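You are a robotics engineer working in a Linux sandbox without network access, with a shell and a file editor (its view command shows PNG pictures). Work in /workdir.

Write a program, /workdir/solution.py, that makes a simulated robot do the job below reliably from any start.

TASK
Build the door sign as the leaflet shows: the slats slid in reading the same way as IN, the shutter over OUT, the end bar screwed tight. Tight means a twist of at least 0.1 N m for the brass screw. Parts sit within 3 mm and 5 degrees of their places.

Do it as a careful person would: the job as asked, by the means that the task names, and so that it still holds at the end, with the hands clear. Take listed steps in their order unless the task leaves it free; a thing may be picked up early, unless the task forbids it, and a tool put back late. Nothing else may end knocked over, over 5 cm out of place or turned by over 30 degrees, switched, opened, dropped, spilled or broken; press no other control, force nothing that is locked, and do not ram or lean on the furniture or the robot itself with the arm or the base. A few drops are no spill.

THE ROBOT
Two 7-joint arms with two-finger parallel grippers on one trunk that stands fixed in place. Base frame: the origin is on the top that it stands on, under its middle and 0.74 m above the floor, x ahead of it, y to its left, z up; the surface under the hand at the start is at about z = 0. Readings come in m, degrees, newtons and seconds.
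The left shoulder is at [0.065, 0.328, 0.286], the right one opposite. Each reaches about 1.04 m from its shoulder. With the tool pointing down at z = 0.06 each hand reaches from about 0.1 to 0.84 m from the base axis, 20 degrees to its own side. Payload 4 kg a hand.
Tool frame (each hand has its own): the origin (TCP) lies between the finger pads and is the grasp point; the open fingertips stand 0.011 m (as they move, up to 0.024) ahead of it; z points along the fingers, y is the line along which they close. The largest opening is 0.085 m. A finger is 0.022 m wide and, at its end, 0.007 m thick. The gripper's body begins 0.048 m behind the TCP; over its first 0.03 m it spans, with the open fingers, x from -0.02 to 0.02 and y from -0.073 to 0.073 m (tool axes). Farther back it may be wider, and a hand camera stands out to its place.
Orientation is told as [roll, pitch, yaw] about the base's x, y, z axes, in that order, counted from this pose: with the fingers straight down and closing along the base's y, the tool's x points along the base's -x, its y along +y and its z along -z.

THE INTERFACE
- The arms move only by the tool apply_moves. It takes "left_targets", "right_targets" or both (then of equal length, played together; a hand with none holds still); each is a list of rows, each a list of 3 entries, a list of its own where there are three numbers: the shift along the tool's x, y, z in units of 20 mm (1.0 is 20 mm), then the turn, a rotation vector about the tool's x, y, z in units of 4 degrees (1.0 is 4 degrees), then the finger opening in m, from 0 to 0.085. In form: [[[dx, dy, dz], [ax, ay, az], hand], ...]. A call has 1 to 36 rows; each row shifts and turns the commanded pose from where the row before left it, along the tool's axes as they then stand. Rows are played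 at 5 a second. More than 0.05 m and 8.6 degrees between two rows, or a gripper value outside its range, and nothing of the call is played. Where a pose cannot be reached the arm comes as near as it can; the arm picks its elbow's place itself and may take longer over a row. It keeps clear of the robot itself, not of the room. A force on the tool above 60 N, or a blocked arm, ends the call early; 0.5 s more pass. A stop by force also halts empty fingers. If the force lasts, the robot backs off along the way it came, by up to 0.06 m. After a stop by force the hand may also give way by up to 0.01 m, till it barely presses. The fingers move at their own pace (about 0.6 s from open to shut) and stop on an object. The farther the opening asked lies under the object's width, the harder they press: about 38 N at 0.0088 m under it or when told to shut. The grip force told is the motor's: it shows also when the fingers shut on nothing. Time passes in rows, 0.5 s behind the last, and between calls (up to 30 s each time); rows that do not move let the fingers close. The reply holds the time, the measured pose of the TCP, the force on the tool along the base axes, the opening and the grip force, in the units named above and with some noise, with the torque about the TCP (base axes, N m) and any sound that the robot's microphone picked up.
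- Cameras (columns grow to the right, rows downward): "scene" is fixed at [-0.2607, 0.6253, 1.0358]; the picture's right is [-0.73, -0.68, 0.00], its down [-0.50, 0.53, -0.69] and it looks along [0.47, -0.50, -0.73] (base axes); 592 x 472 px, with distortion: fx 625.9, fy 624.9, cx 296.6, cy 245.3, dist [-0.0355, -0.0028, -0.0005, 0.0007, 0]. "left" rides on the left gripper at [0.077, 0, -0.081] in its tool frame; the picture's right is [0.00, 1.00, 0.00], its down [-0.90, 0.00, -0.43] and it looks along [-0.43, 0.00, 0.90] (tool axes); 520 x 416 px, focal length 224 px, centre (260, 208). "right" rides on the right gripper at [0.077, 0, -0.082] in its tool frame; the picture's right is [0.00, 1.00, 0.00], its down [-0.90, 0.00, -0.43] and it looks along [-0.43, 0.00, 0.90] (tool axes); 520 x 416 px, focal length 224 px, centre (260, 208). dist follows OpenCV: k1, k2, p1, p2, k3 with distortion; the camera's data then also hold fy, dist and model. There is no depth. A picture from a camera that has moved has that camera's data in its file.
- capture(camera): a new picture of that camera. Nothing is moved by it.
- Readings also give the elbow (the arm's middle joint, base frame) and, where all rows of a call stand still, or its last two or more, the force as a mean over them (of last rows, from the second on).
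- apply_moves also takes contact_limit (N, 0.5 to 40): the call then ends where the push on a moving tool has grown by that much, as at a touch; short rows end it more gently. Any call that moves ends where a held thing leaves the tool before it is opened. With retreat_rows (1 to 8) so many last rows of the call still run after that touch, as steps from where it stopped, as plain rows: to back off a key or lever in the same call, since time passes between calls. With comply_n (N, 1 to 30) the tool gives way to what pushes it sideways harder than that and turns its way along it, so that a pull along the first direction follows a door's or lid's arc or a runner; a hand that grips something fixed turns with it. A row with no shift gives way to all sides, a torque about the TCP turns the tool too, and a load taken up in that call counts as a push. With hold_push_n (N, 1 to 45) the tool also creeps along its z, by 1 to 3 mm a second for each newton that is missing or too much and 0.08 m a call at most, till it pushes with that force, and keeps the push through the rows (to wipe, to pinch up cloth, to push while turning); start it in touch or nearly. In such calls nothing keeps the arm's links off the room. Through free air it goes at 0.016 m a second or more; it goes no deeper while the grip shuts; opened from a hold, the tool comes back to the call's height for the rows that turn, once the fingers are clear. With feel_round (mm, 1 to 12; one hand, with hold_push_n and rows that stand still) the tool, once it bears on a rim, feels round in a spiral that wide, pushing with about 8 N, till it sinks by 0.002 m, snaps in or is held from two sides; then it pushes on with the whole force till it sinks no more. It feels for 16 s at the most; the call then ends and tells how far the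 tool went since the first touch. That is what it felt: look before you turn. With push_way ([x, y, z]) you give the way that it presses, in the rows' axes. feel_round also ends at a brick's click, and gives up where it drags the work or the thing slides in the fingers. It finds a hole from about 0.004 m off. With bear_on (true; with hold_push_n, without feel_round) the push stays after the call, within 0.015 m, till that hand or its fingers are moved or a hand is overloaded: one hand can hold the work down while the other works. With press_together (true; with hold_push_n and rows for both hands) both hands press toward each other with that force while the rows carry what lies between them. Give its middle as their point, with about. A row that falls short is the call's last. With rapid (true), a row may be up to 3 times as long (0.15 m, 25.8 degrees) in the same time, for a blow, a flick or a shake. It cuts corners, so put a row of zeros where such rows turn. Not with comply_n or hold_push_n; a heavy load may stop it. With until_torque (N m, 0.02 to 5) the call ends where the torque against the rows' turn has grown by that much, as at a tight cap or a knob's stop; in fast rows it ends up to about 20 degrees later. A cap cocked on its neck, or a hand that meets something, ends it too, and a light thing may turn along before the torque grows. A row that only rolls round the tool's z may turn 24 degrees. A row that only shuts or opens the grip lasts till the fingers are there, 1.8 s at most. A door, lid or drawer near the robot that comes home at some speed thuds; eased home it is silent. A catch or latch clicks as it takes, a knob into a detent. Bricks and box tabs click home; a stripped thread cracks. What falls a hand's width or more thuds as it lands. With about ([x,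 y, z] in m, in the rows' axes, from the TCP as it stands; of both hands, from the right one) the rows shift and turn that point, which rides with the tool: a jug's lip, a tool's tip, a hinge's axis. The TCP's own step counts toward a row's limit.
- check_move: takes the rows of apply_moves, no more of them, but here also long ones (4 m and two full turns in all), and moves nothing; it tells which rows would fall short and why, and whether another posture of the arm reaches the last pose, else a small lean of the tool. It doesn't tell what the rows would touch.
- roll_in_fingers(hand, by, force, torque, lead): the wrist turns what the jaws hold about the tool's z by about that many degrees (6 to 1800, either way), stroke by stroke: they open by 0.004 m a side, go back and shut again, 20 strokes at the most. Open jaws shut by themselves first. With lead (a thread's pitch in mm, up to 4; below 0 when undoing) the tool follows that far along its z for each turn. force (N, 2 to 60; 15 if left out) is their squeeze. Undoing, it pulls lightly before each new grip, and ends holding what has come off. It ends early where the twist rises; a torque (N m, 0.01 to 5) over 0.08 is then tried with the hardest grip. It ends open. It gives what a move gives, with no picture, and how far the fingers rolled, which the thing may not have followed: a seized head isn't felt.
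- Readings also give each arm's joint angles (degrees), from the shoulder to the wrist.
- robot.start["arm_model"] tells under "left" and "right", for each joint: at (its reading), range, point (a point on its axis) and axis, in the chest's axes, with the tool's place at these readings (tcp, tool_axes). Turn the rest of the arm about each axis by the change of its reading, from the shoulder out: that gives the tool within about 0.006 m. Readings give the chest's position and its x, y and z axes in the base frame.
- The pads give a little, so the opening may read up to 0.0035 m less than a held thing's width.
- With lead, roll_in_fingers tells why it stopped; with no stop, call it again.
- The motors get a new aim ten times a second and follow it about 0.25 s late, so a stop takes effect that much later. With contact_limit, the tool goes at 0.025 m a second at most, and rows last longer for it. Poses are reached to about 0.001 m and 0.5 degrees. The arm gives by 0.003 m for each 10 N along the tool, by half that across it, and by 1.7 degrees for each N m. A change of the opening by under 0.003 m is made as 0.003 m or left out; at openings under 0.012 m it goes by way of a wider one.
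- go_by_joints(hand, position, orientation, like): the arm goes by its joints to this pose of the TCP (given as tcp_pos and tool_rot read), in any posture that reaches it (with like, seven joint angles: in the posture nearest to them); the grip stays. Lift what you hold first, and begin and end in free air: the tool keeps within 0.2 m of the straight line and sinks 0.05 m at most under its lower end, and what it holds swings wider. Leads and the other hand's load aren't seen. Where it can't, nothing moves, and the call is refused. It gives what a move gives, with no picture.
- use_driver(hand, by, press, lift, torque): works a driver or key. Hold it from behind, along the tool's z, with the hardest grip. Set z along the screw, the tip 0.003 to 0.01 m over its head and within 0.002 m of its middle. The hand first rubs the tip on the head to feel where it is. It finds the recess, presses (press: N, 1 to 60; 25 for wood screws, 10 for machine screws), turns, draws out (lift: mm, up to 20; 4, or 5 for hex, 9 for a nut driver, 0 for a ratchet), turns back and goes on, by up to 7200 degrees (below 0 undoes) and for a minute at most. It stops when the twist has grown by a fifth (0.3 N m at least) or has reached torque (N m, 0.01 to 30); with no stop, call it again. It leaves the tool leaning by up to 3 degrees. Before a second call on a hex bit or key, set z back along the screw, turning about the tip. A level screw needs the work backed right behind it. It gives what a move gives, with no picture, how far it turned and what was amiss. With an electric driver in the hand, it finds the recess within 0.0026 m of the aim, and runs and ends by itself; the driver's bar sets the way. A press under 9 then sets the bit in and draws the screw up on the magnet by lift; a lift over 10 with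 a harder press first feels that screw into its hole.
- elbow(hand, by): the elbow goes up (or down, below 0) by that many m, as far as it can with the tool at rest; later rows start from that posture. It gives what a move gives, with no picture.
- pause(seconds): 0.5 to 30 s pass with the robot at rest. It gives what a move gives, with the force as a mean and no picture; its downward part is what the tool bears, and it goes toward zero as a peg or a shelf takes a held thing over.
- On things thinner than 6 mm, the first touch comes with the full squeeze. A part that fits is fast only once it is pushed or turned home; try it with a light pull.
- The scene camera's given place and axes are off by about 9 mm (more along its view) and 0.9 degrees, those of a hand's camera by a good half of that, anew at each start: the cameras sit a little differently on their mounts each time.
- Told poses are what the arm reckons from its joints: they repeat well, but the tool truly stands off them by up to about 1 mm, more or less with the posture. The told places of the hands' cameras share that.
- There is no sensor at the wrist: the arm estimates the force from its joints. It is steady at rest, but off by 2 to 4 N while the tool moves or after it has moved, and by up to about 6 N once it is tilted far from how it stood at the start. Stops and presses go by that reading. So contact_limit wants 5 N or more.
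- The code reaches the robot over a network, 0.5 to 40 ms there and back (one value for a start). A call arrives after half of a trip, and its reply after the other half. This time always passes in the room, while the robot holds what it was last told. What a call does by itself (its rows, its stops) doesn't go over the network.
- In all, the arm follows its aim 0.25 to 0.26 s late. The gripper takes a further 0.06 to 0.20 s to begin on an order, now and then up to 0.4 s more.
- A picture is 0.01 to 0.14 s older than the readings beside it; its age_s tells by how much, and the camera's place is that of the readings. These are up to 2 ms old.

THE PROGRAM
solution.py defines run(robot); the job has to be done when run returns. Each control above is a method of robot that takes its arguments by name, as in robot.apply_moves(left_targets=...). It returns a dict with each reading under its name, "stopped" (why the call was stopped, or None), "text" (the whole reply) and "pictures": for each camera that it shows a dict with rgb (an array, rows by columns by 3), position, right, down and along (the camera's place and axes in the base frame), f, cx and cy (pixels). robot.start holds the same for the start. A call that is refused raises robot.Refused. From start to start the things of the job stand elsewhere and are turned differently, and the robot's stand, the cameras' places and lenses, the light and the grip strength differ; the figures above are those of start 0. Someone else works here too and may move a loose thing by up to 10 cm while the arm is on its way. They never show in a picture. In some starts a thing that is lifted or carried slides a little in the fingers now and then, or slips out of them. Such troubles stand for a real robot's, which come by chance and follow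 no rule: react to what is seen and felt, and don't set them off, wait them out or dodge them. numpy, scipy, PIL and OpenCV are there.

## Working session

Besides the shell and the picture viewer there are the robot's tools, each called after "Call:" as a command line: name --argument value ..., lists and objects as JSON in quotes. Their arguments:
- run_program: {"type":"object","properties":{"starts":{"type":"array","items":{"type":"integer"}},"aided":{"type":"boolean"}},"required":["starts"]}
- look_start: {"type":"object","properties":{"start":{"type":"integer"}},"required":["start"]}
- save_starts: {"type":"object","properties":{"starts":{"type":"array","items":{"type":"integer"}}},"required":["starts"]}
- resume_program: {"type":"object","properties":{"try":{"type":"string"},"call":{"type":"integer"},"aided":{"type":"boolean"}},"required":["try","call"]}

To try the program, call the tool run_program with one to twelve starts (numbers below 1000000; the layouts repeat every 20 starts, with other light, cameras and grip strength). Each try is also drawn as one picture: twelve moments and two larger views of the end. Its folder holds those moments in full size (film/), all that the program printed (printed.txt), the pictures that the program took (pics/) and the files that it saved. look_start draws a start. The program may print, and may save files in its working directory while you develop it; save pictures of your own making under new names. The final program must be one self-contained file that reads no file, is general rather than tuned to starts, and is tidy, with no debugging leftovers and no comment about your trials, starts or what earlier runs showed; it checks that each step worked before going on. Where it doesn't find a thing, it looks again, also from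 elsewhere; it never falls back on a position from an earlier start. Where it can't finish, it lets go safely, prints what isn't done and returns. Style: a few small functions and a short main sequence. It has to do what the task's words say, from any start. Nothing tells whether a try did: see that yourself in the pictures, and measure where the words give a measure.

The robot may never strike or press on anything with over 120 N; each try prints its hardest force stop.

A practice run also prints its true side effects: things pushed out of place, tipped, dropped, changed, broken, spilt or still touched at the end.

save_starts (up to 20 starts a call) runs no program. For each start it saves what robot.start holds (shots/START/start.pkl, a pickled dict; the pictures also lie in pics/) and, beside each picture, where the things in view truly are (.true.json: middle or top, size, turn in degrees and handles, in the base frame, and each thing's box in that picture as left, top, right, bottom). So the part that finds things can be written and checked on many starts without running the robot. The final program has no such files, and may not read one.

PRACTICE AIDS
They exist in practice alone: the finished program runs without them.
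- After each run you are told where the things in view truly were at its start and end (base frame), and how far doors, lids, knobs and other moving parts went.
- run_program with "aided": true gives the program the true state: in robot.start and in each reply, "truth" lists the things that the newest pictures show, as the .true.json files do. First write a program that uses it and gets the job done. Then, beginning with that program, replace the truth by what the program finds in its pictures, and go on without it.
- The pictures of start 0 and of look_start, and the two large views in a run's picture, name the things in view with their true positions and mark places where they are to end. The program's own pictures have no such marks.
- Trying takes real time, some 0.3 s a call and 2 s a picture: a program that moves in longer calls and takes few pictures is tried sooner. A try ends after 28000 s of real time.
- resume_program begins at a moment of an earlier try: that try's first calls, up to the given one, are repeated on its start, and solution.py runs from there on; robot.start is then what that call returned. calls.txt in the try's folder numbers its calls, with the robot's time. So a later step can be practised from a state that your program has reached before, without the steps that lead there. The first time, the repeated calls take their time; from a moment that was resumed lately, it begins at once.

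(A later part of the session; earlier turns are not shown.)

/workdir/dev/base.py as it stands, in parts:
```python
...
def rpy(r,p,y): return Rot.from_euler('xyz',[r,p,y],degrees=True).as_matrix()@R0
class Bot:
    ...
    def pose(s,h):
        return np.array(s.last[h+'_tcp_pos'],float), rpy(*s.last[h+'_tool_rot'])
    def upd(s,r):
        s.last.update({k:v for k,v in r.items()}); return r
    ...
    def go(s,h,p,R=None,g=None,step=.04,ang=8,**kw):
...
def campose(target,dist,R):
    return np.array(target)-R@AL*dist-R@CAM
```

View /workdir/pics/a.png

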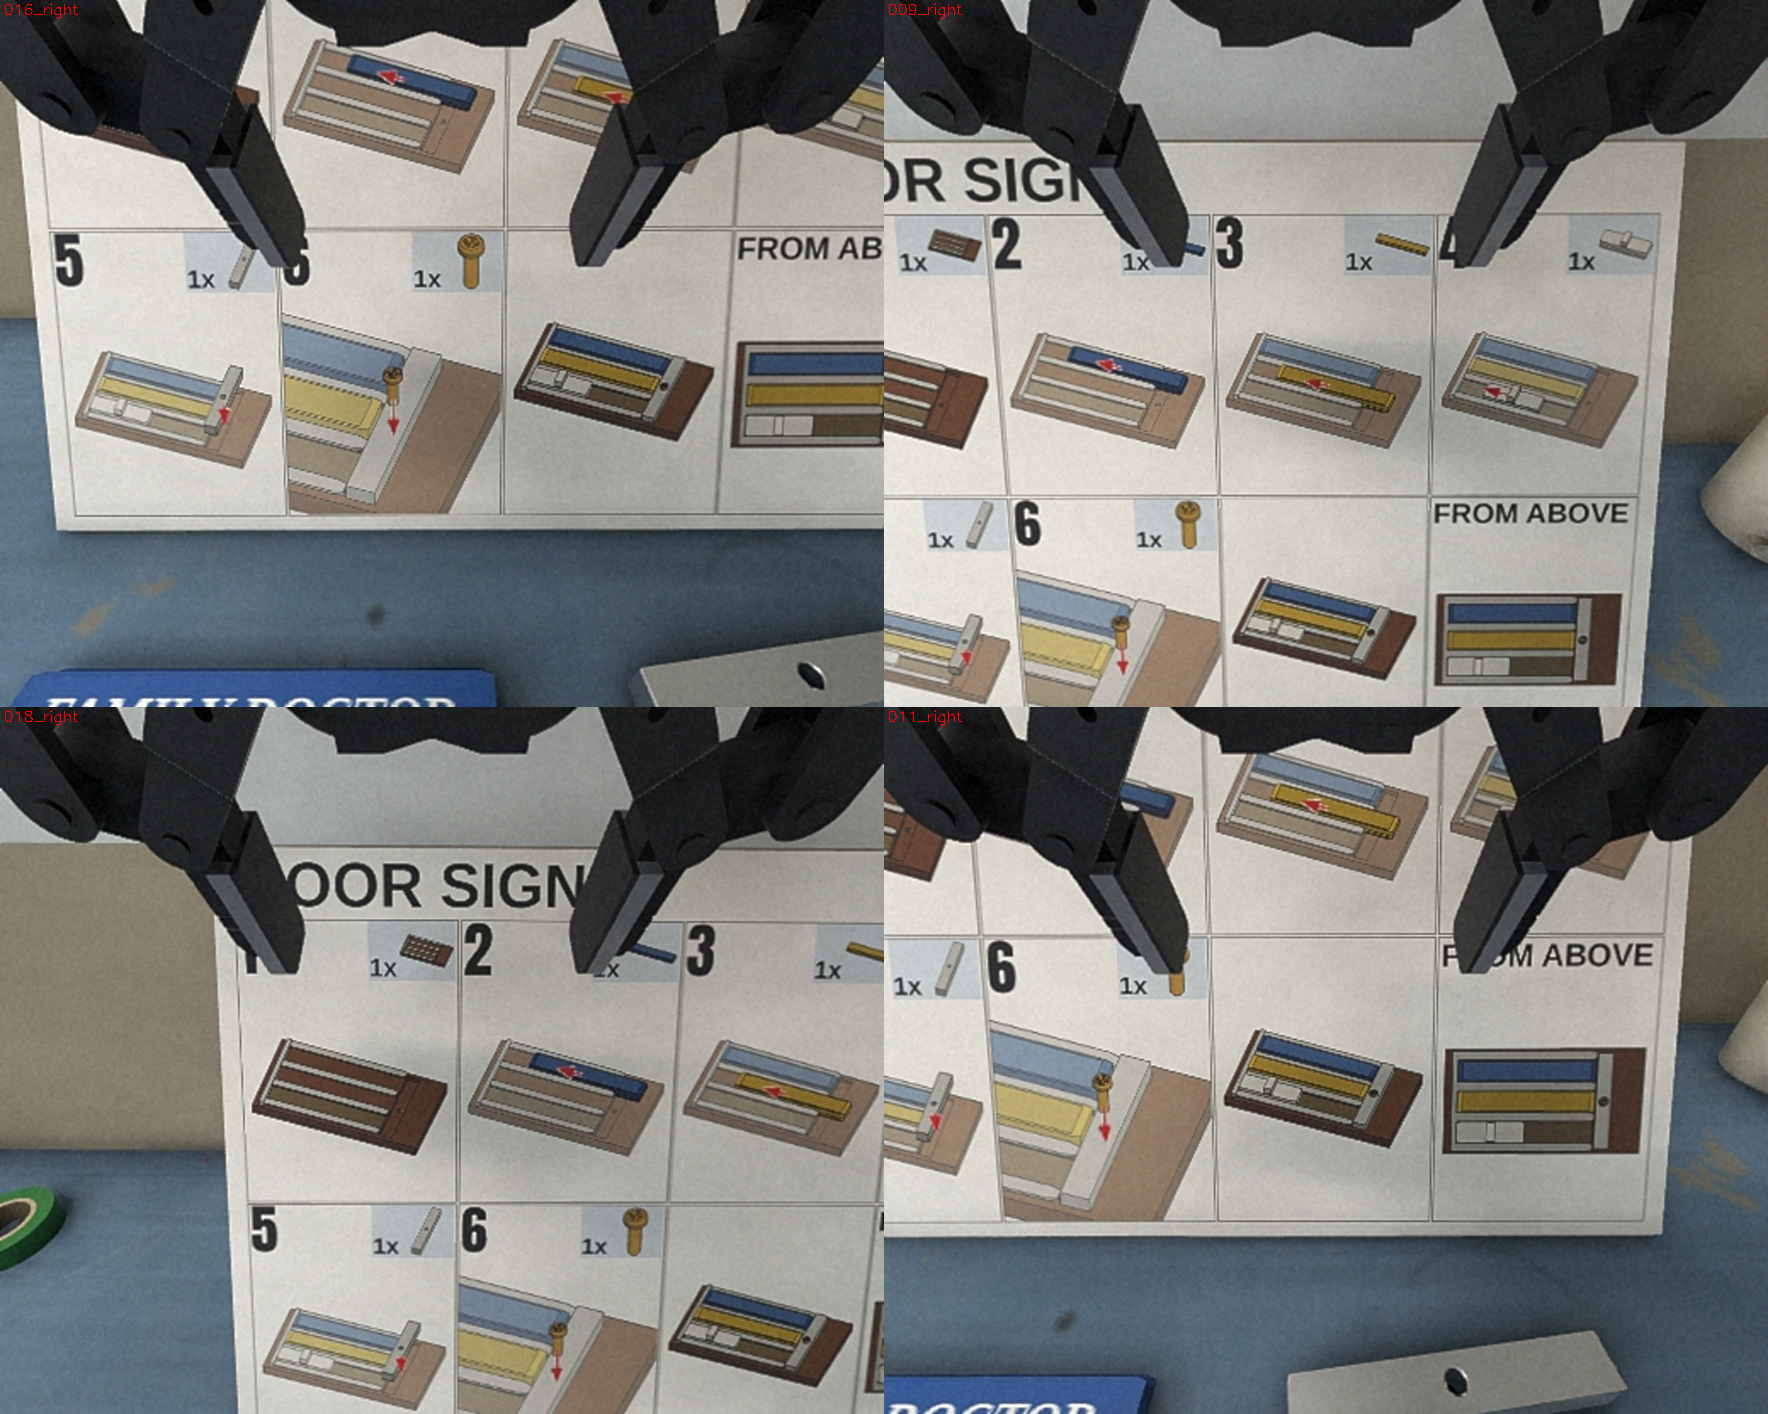

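View /workdir/pics/b.png

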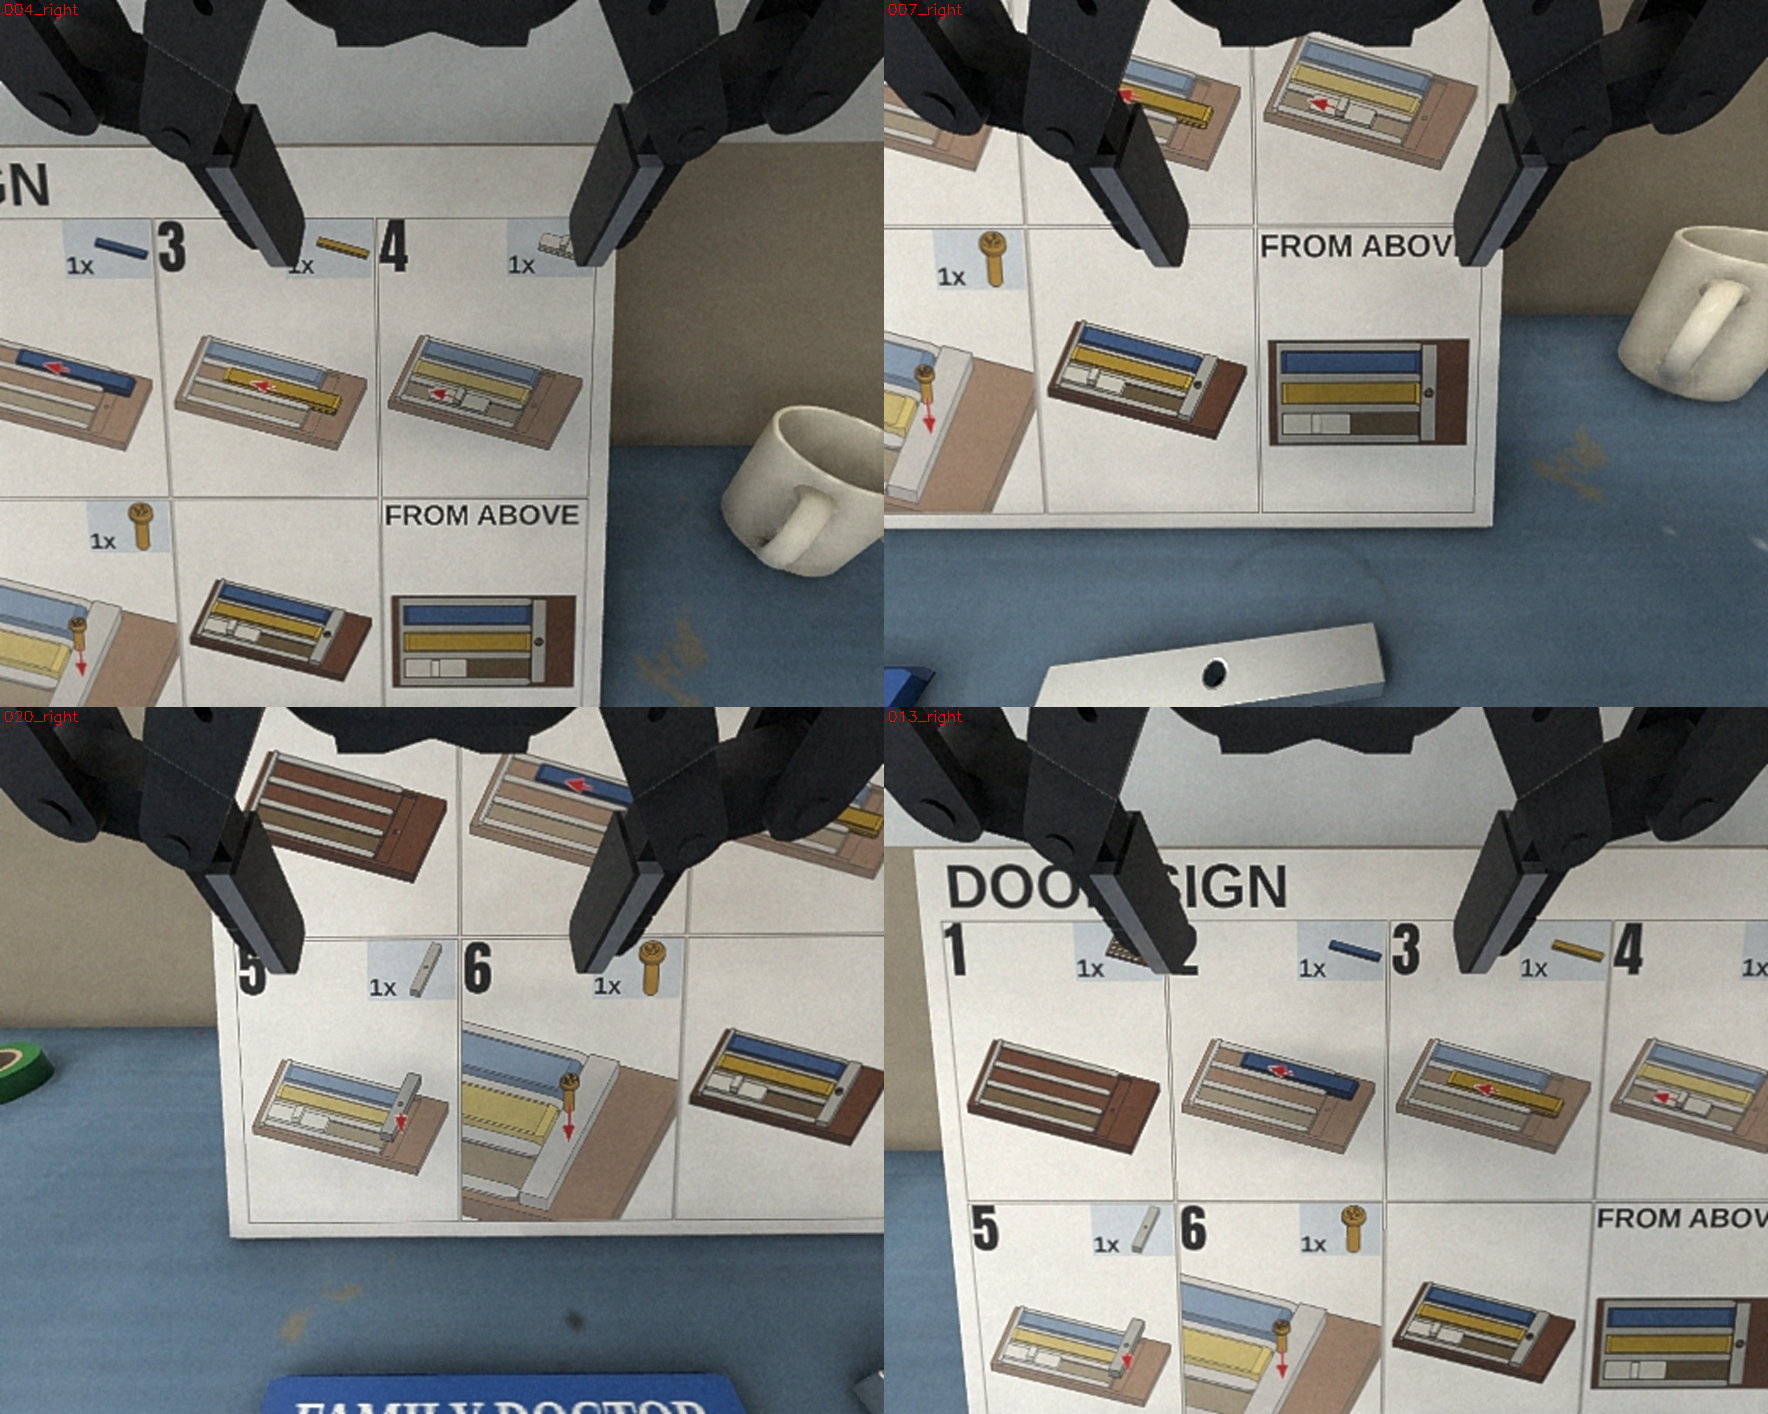

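View /workdir/pics/c.png

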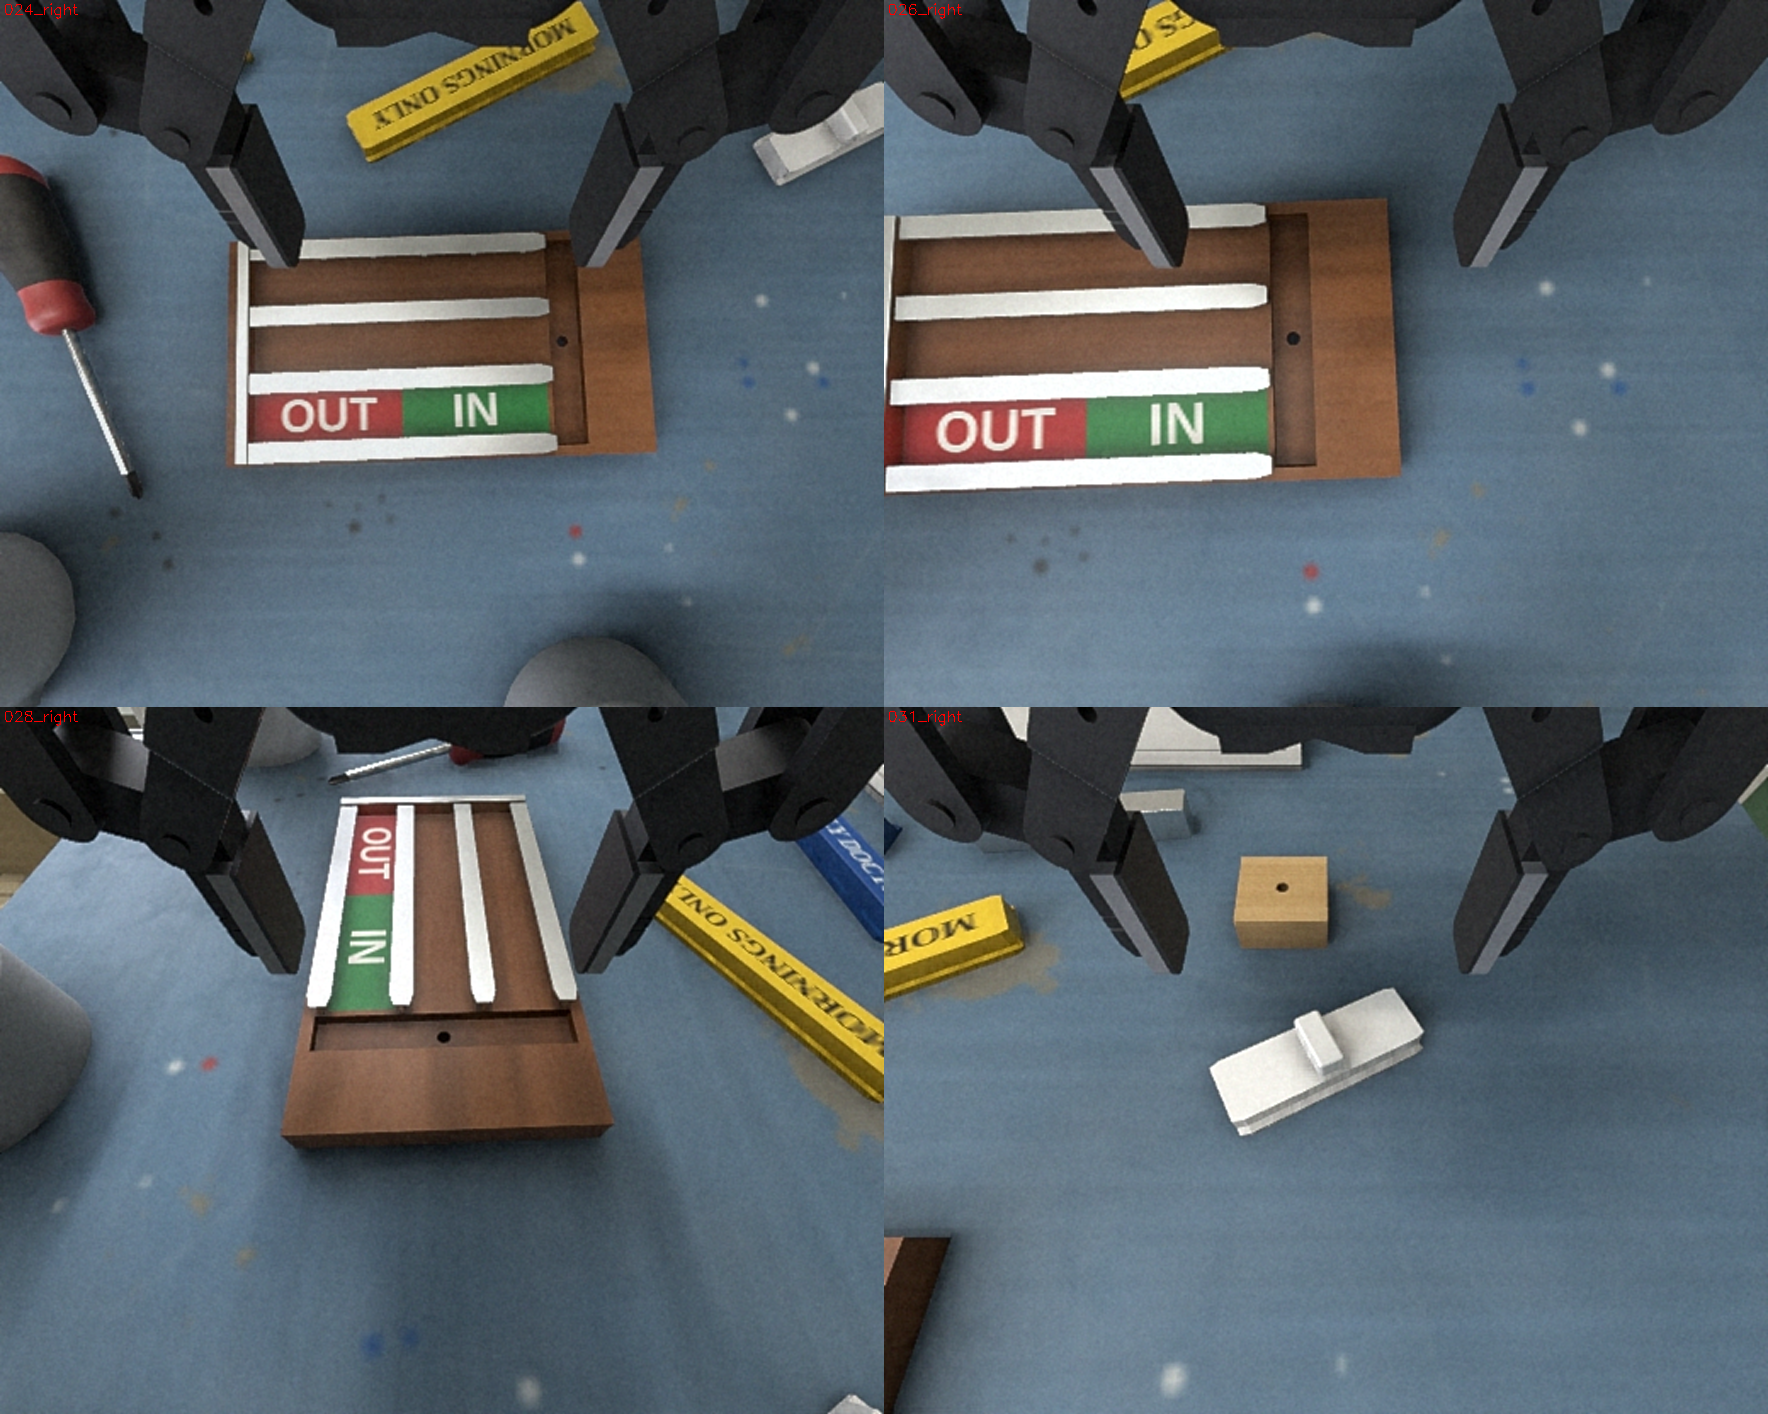

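View /workdir/runs/003_start0/film.png

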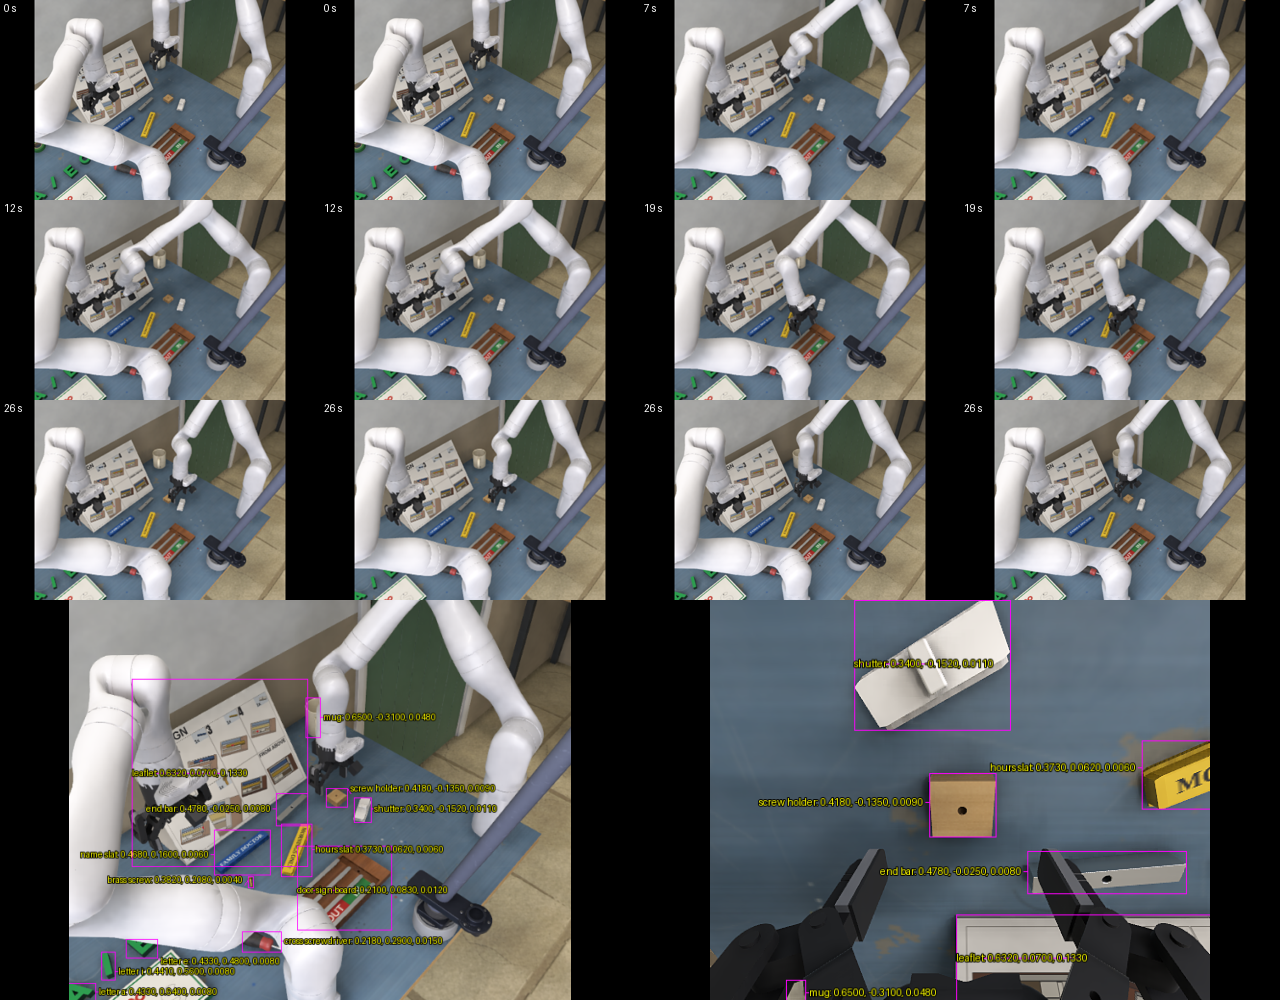

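```bash
cd /workdir; cat dev/base.py > solution.py; cat >> solution.py <<'E'
import pickle
def run(robot):
    b=Bot(robot); pics={}
    def cap(h,n):
        p=b.cap(h); pics[n]=dict(p,tcp=b.pose(h),truth=b.last.get('truth'))
    def look(h,n,t,d,R,up=True):
        p=campose(t,d,R); 
        if up:
            p0,_=b.pose(h); b.go(h,[p0[0],p0[1],max(p0[2],.12)]); b.go(h,[p[0],p[1],max(p[2],.12)],R)
        b.go(h,p,R); b.upd(robot.pause(seconds=.5)); cap(h,n)
    b.go('left',[.36,.45,.33],rpy(0,0,0))
    h='right'
    # board: yaw -88, mouth towards -y
    look(h,'b_top',[.21,.05,.02],.13,rpy(0,25,0))
    look(h,'b_top2',[.21,.02,.02],.125,rpy(0,25,90))
    look(h,'b_mouth',[.21,.02,.02],.125,rpy(0,-5,92))
    R=rpy(0,-40,92); look(h,'b_mouth2',[.21,.03,.02],.16,R)
    R=rpy(0,-45,92); look(h,'b_mouth3',[.21,.06,.04],.17,R)
    look(h,'y_top',[.373,.062,.01],.125,rpy(0,25,28))
    look(h,'y_side',[.373,.062,.01],.13,rpy(0,-20,28))
    look(h,'y_end',[.41,-.008,.01],.13,rpy(0,-30,118))
    look(h,'s_top',[.34,-.152,.01],.125,rpy(0,25,27))
    look(h,'s_side',[.34,-.152,.01],.14,rpy(0,-30,27))
    look(h,'s_end',[.34,-.152,.01],.15,rpy(0,-35,117))
    look(h,'e_top',[.478,-.025,.01],.125,rpy(0,10,7))
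    look(h,'e_side',[.478,-.025,.01],.15,rpy(0,-25,7))
    look(h,'h_top',[.418,-.135,.017],.12,rpy(0,25,0))
    b.go(h,[.35,-.3,.25],rpy(0,0,0))
    h='left'
    look(h,'w_top',[.382,.208,.004],.125,rpy(0,25,0))
    look(h,'w_side',[.382,.208,.004],.125,rpy(0,0,-33))
    look(h,'w_side2',[.382,.208,.004],.125,rpy(0,0,57))
    look(h,'d_top',[.218,.29,.015],.15,rpy(0,25,-66))
    look(h,'d_tip',[.14,.255,.01],.125,rpy(0,25,-66))
    pickle.dump(pics,open('look.pkl','wb'))
E
```

```text
(no output)
```

Call:
run_program --starts '[0]' --aided true

```text
start 0: the program ran to its end; ended at 106 s after 97 calls; force stops 0; side effects: none; picture: runs/004_start0/film.png
truly, at the start (base frame, m): door sign board middle [0.21, 0.083, 0.012], turned -88.0 degrees; name slat middle [0.468, 0.16, 0.006], turned -90.0 degrees; hours slat middle [0.373, 0.062, 0.006], turned 118.0 degrees; shutter middle [0.34, -0.152, 0.011], turned 117.0 degrees; end bar middle [0.478, -0.025, 0.008], turned 7.0 degrees; brass screw middle [0.382, 0.208, 0.004], turned 147.0 degrees; screw holder middle [0.418, -0.135, 0.009], turned -90.0 degrees; leaflet middle [0.632, 0.07, 0.133], turned -90.0 degrees; cross screwdriver middle [0.218, 0.29, 0.015], turned -156.0 degrees; letter c middle [0.441, 0.401, 0.008], turned -104.0 degrees; mug middle [0.65, -0.31, 0.048], turned 130.0 degrees; letter e middle [0.433, 0.48, 0.008], turned -84.0 degrees; letter i middle [0.441, 0.56, 0.008], turned -110.0 degrees
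truly, at the end (base frame, m): door sign board middle [0.21, 0.083, 0.012], turned -88.0 degrees; name slat middle [0.468, 0.16, 0.006], turned -90.0 degrees; hours slat middle [0.373, 0.062, 0.006], turned 118.0 degrees; shutter middle [0.34, -0.152, 0.011], turned 117.0 degrees; end bar middle [0.478, -0.025, 0.008], turned 7.0 degrees; brass screw middle [0.382, 0.208, 0.004], turned 147.0 degrees; cross screwdriver middle [0.218, 0.29, 0.015], turned -156.0 degrees; screw holder middle [0.418, -0.135, 0.009], turned -90.0 degrees; letter c middle [0.441, 0.401, 0.008], turned -104.0 degrees; mug middle [0.65, -0.31, 0.048], turned 130.0 degrees; letter e middle [0.433, 0.48, 0.008], turned -84.0 degrees; letter i middle [0.441, 0.56, 0.008], turned -110.0 degrees
0.12  ] err [-0.9 -0.1  0.1] 0.2 F [0.5, 1.0, 0.1] w 0.0853 q [-11.7, 78.2, -90.7, 78.1, 55.2, 102.2, 109.9] t 74.0
right go [ 0.4526 -0.135   0.0311] err [ 0.1 -0.3 -0.4] 0.2 F [-0.9, 0.3, 1.2] w 0.0853 q [-11.7, 85.6, -85.4, 80.2, 61.5, 95.8, 111.4] t 75.2
right go [ 0.35 -0.3   0.25] err [ 0.8 -0.3  0. ] 0.2 F [0.5, 1.4, -0.1] w 0.0853 q [-47.9, 58.4, -117.3, 114.4, 49.8, 98.2, 102.8] t 78.4
left go [0.3602 0.4499 0.3302] err [-0.1  0.   0. ] 0.0 F [1.4, -2.1, 0.8] w 0.0853 q [99.0, -48.5, 62.1, 101.5, 42.7, 102.2, 143.5] t 79.1
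left go [0.4165 0.208  0.12  ] err [ 0.2 -0.9 -0.4] 0.1 F [0.5, -0.1, 0.7] w 0.0853 q [154.5, -65.0, 103.4, 93.9, 43.2, 88.5, 120.6] t 81.6
left go [0.4165 0.208  0.0231] err [-0.1  0.5  0.1] 0.2 F [1.1, -1.0, 2.4] w 0.0853 q [156.0, -73.7, 110.0, 96.4, 51.6, 80.5, 119.6] t 82.7
left go [0.4167 0.2086 0.12  ] err [-0.2 -0.6 -0.2] 0.1 F [0.4, -0.2, 2.3] w 0.0853 q [154.3, -64.9, 103.3, 94.0, 43.2, 88.4, 120.6] t 84.9
left go [0.4015 0.1953 0.12  ] err [0.3 0.5 0.1] 0.1 F [2.5, -2.0, 1.8] w 0.0853 q [149.9, -59.0, 91.5, 118.7, 62.8, 74.6, 128.7] t 86.6
left go [0.4015 0.1953 0.0359] err [-0.5 -0.2 -0.5] 0.2 F [0.5, -0.7, 1.8] w 0.0853 q [153.8, -66.4, 102.6, 122.8, 75.4, 67.4, 122.0] t 87.7
left go [0.4013 0.1952 0.12  ] err [-0.2  0.1 -0.3] 0.1 F [1.1, 0.1, 0.0] w 0.0853 q [149.8, -58.6, 91.9, 118.8, 62.6, 73.9, 128.7] t 89.8
left go [0.3947 0.2275 0.12  ] err [ 0.1 -0.3 -0.4] 0.4 F [1.3, -0.6, 0.5] w 0.0853 q [147.0, -41.9, 108.2, 121.5, 50.3, 55.9, 55.4] t 92.7
left go [0.3947 0.2275 0.0359] err [ 0.1 -0.3  0.2] 0.2 F [0.7, -0.8, 1.9] w 0.0853 q [154.9, -49.7, 121.5, 125.9, 66.0, 45.5, 44.2] t 93.8
left go [0.3948 0.2272 0.12  ] err [-0.1  1.   0.3] 0.4 F [0.3, 1.9, 0.5] w 0.0853 q [146.1, -41.6, 107.9, 121.9, 50.3, 55.0, 56.0] t 96.0
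left go [0.232  0.2586 0.12  ] err [ 0.3 -0.4  0.5] 0.5 F [2.2, -0.9, 0.0] w 0.0853 q [166.0, -63.0, 87.6, 132.8, 48.7, 90.4, 132.8] t 99.7
left go [0.232  0.2586 0.0591] err [-0.2 -0.2  0.5] 0.3 F [0.8, -1.9, 0.8] w 0.0853 q [169.6, -69.5, 97.2, 136.3, 59.7, 85.2, 127.3] t 100.7
left go [0.2317 0.2584 0.12  ] err [ 0.2 -0.3  0.1] 0.2 F [0.9, -1.8, -2.3] w 0.0853 q [165.8, -62.3, 87.4, 133.5, 48.9, 89.5, 132.1] t 102.6
left go [0.154  0.2234 0.12  ] err [25.  10.6  0. ] 0.2 F [1.7, -2.6, -0.6] w 0.0853 q [175.4, -52.0, 94.8, 136.5, 42.7, 75.7, 130.8] t 103.9
left go [0.154  0.2234 0.0291] err [24.6 11.  89.4] 0.3 F [2.1, -4.3, 1.5] w 0.0853 q [175.5, -54.6, 93.0, 136.6, 43.6, 77.5, 128.2] t 104.7
```

```bash
cd /workdir; cat > dev/ex1.py <<'E'
import pickle,cv2,numpy as np
P=pickle.load(open('runs/004_start0/look.pkl','rb'))
for n,p in P.items(): cv2.imwrite(f'pics/L_{n}.png',p['rgb'][...,::-1])
def crops(names,out,box=(120,100,400,320),sc=3,cols=2):
    ims=[]
    for n in names:
        im=cv2.rotate(P[n]['rgb'][...,::-1],cv2.ROTATE_180)[box[1]:box[3],box[0]:box[2]]
        im=cv2.resize(im,None,fx=sc,fy=sc,interpolation=cv2.INTER_CUBIC); cv2.putText(im,n,(3,20),0,.7,(0,0,255),2); ims.append(im)
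    while len(ims)%cols: ims.append(ims[0]*0)
    cv2.imwrite(out,np.vstack([np.hstack(ims[i:i+cols]) for i in range(0,len(ims),cols)]))
crops(['b_top','b_top2','b_mouth','b_mouth2'],'pics/a.png',(110,100,410,330))
crops(['y_top','y_side','y_end','s_top','s_side','s_end'],'pics/b.png',(110,130,410,290))
crops(['e_top','e_side','h_top','w_top','w_side','w_side2'],'pics/c.png',(150,150,370,270),4)
E
python3 dev/ex1.py; grep -n "STOP\|err \[ *-\?[0-9][0-9]" runs/004_start0/printed.txt
```

```text
58:left go [0.154  0.2234 0.12  ] err [25.  10.6  0. ] 0.2 F [1.7, -2.6, -0.6] w 0.0853 q [175.4, -52.0, 94.8, 136.5, 42.7, 75.7, 130.8] t 103.9
59:left go [0.154  0.2234 0.0291] err [24.6 11.  89.4] 0.3 F [2.1, -4.3, 1.5] w 0.0853 q [175.5, -54.6, 93.0, 136.6, 43.6, 77.5, 128.2] t 104.7
```

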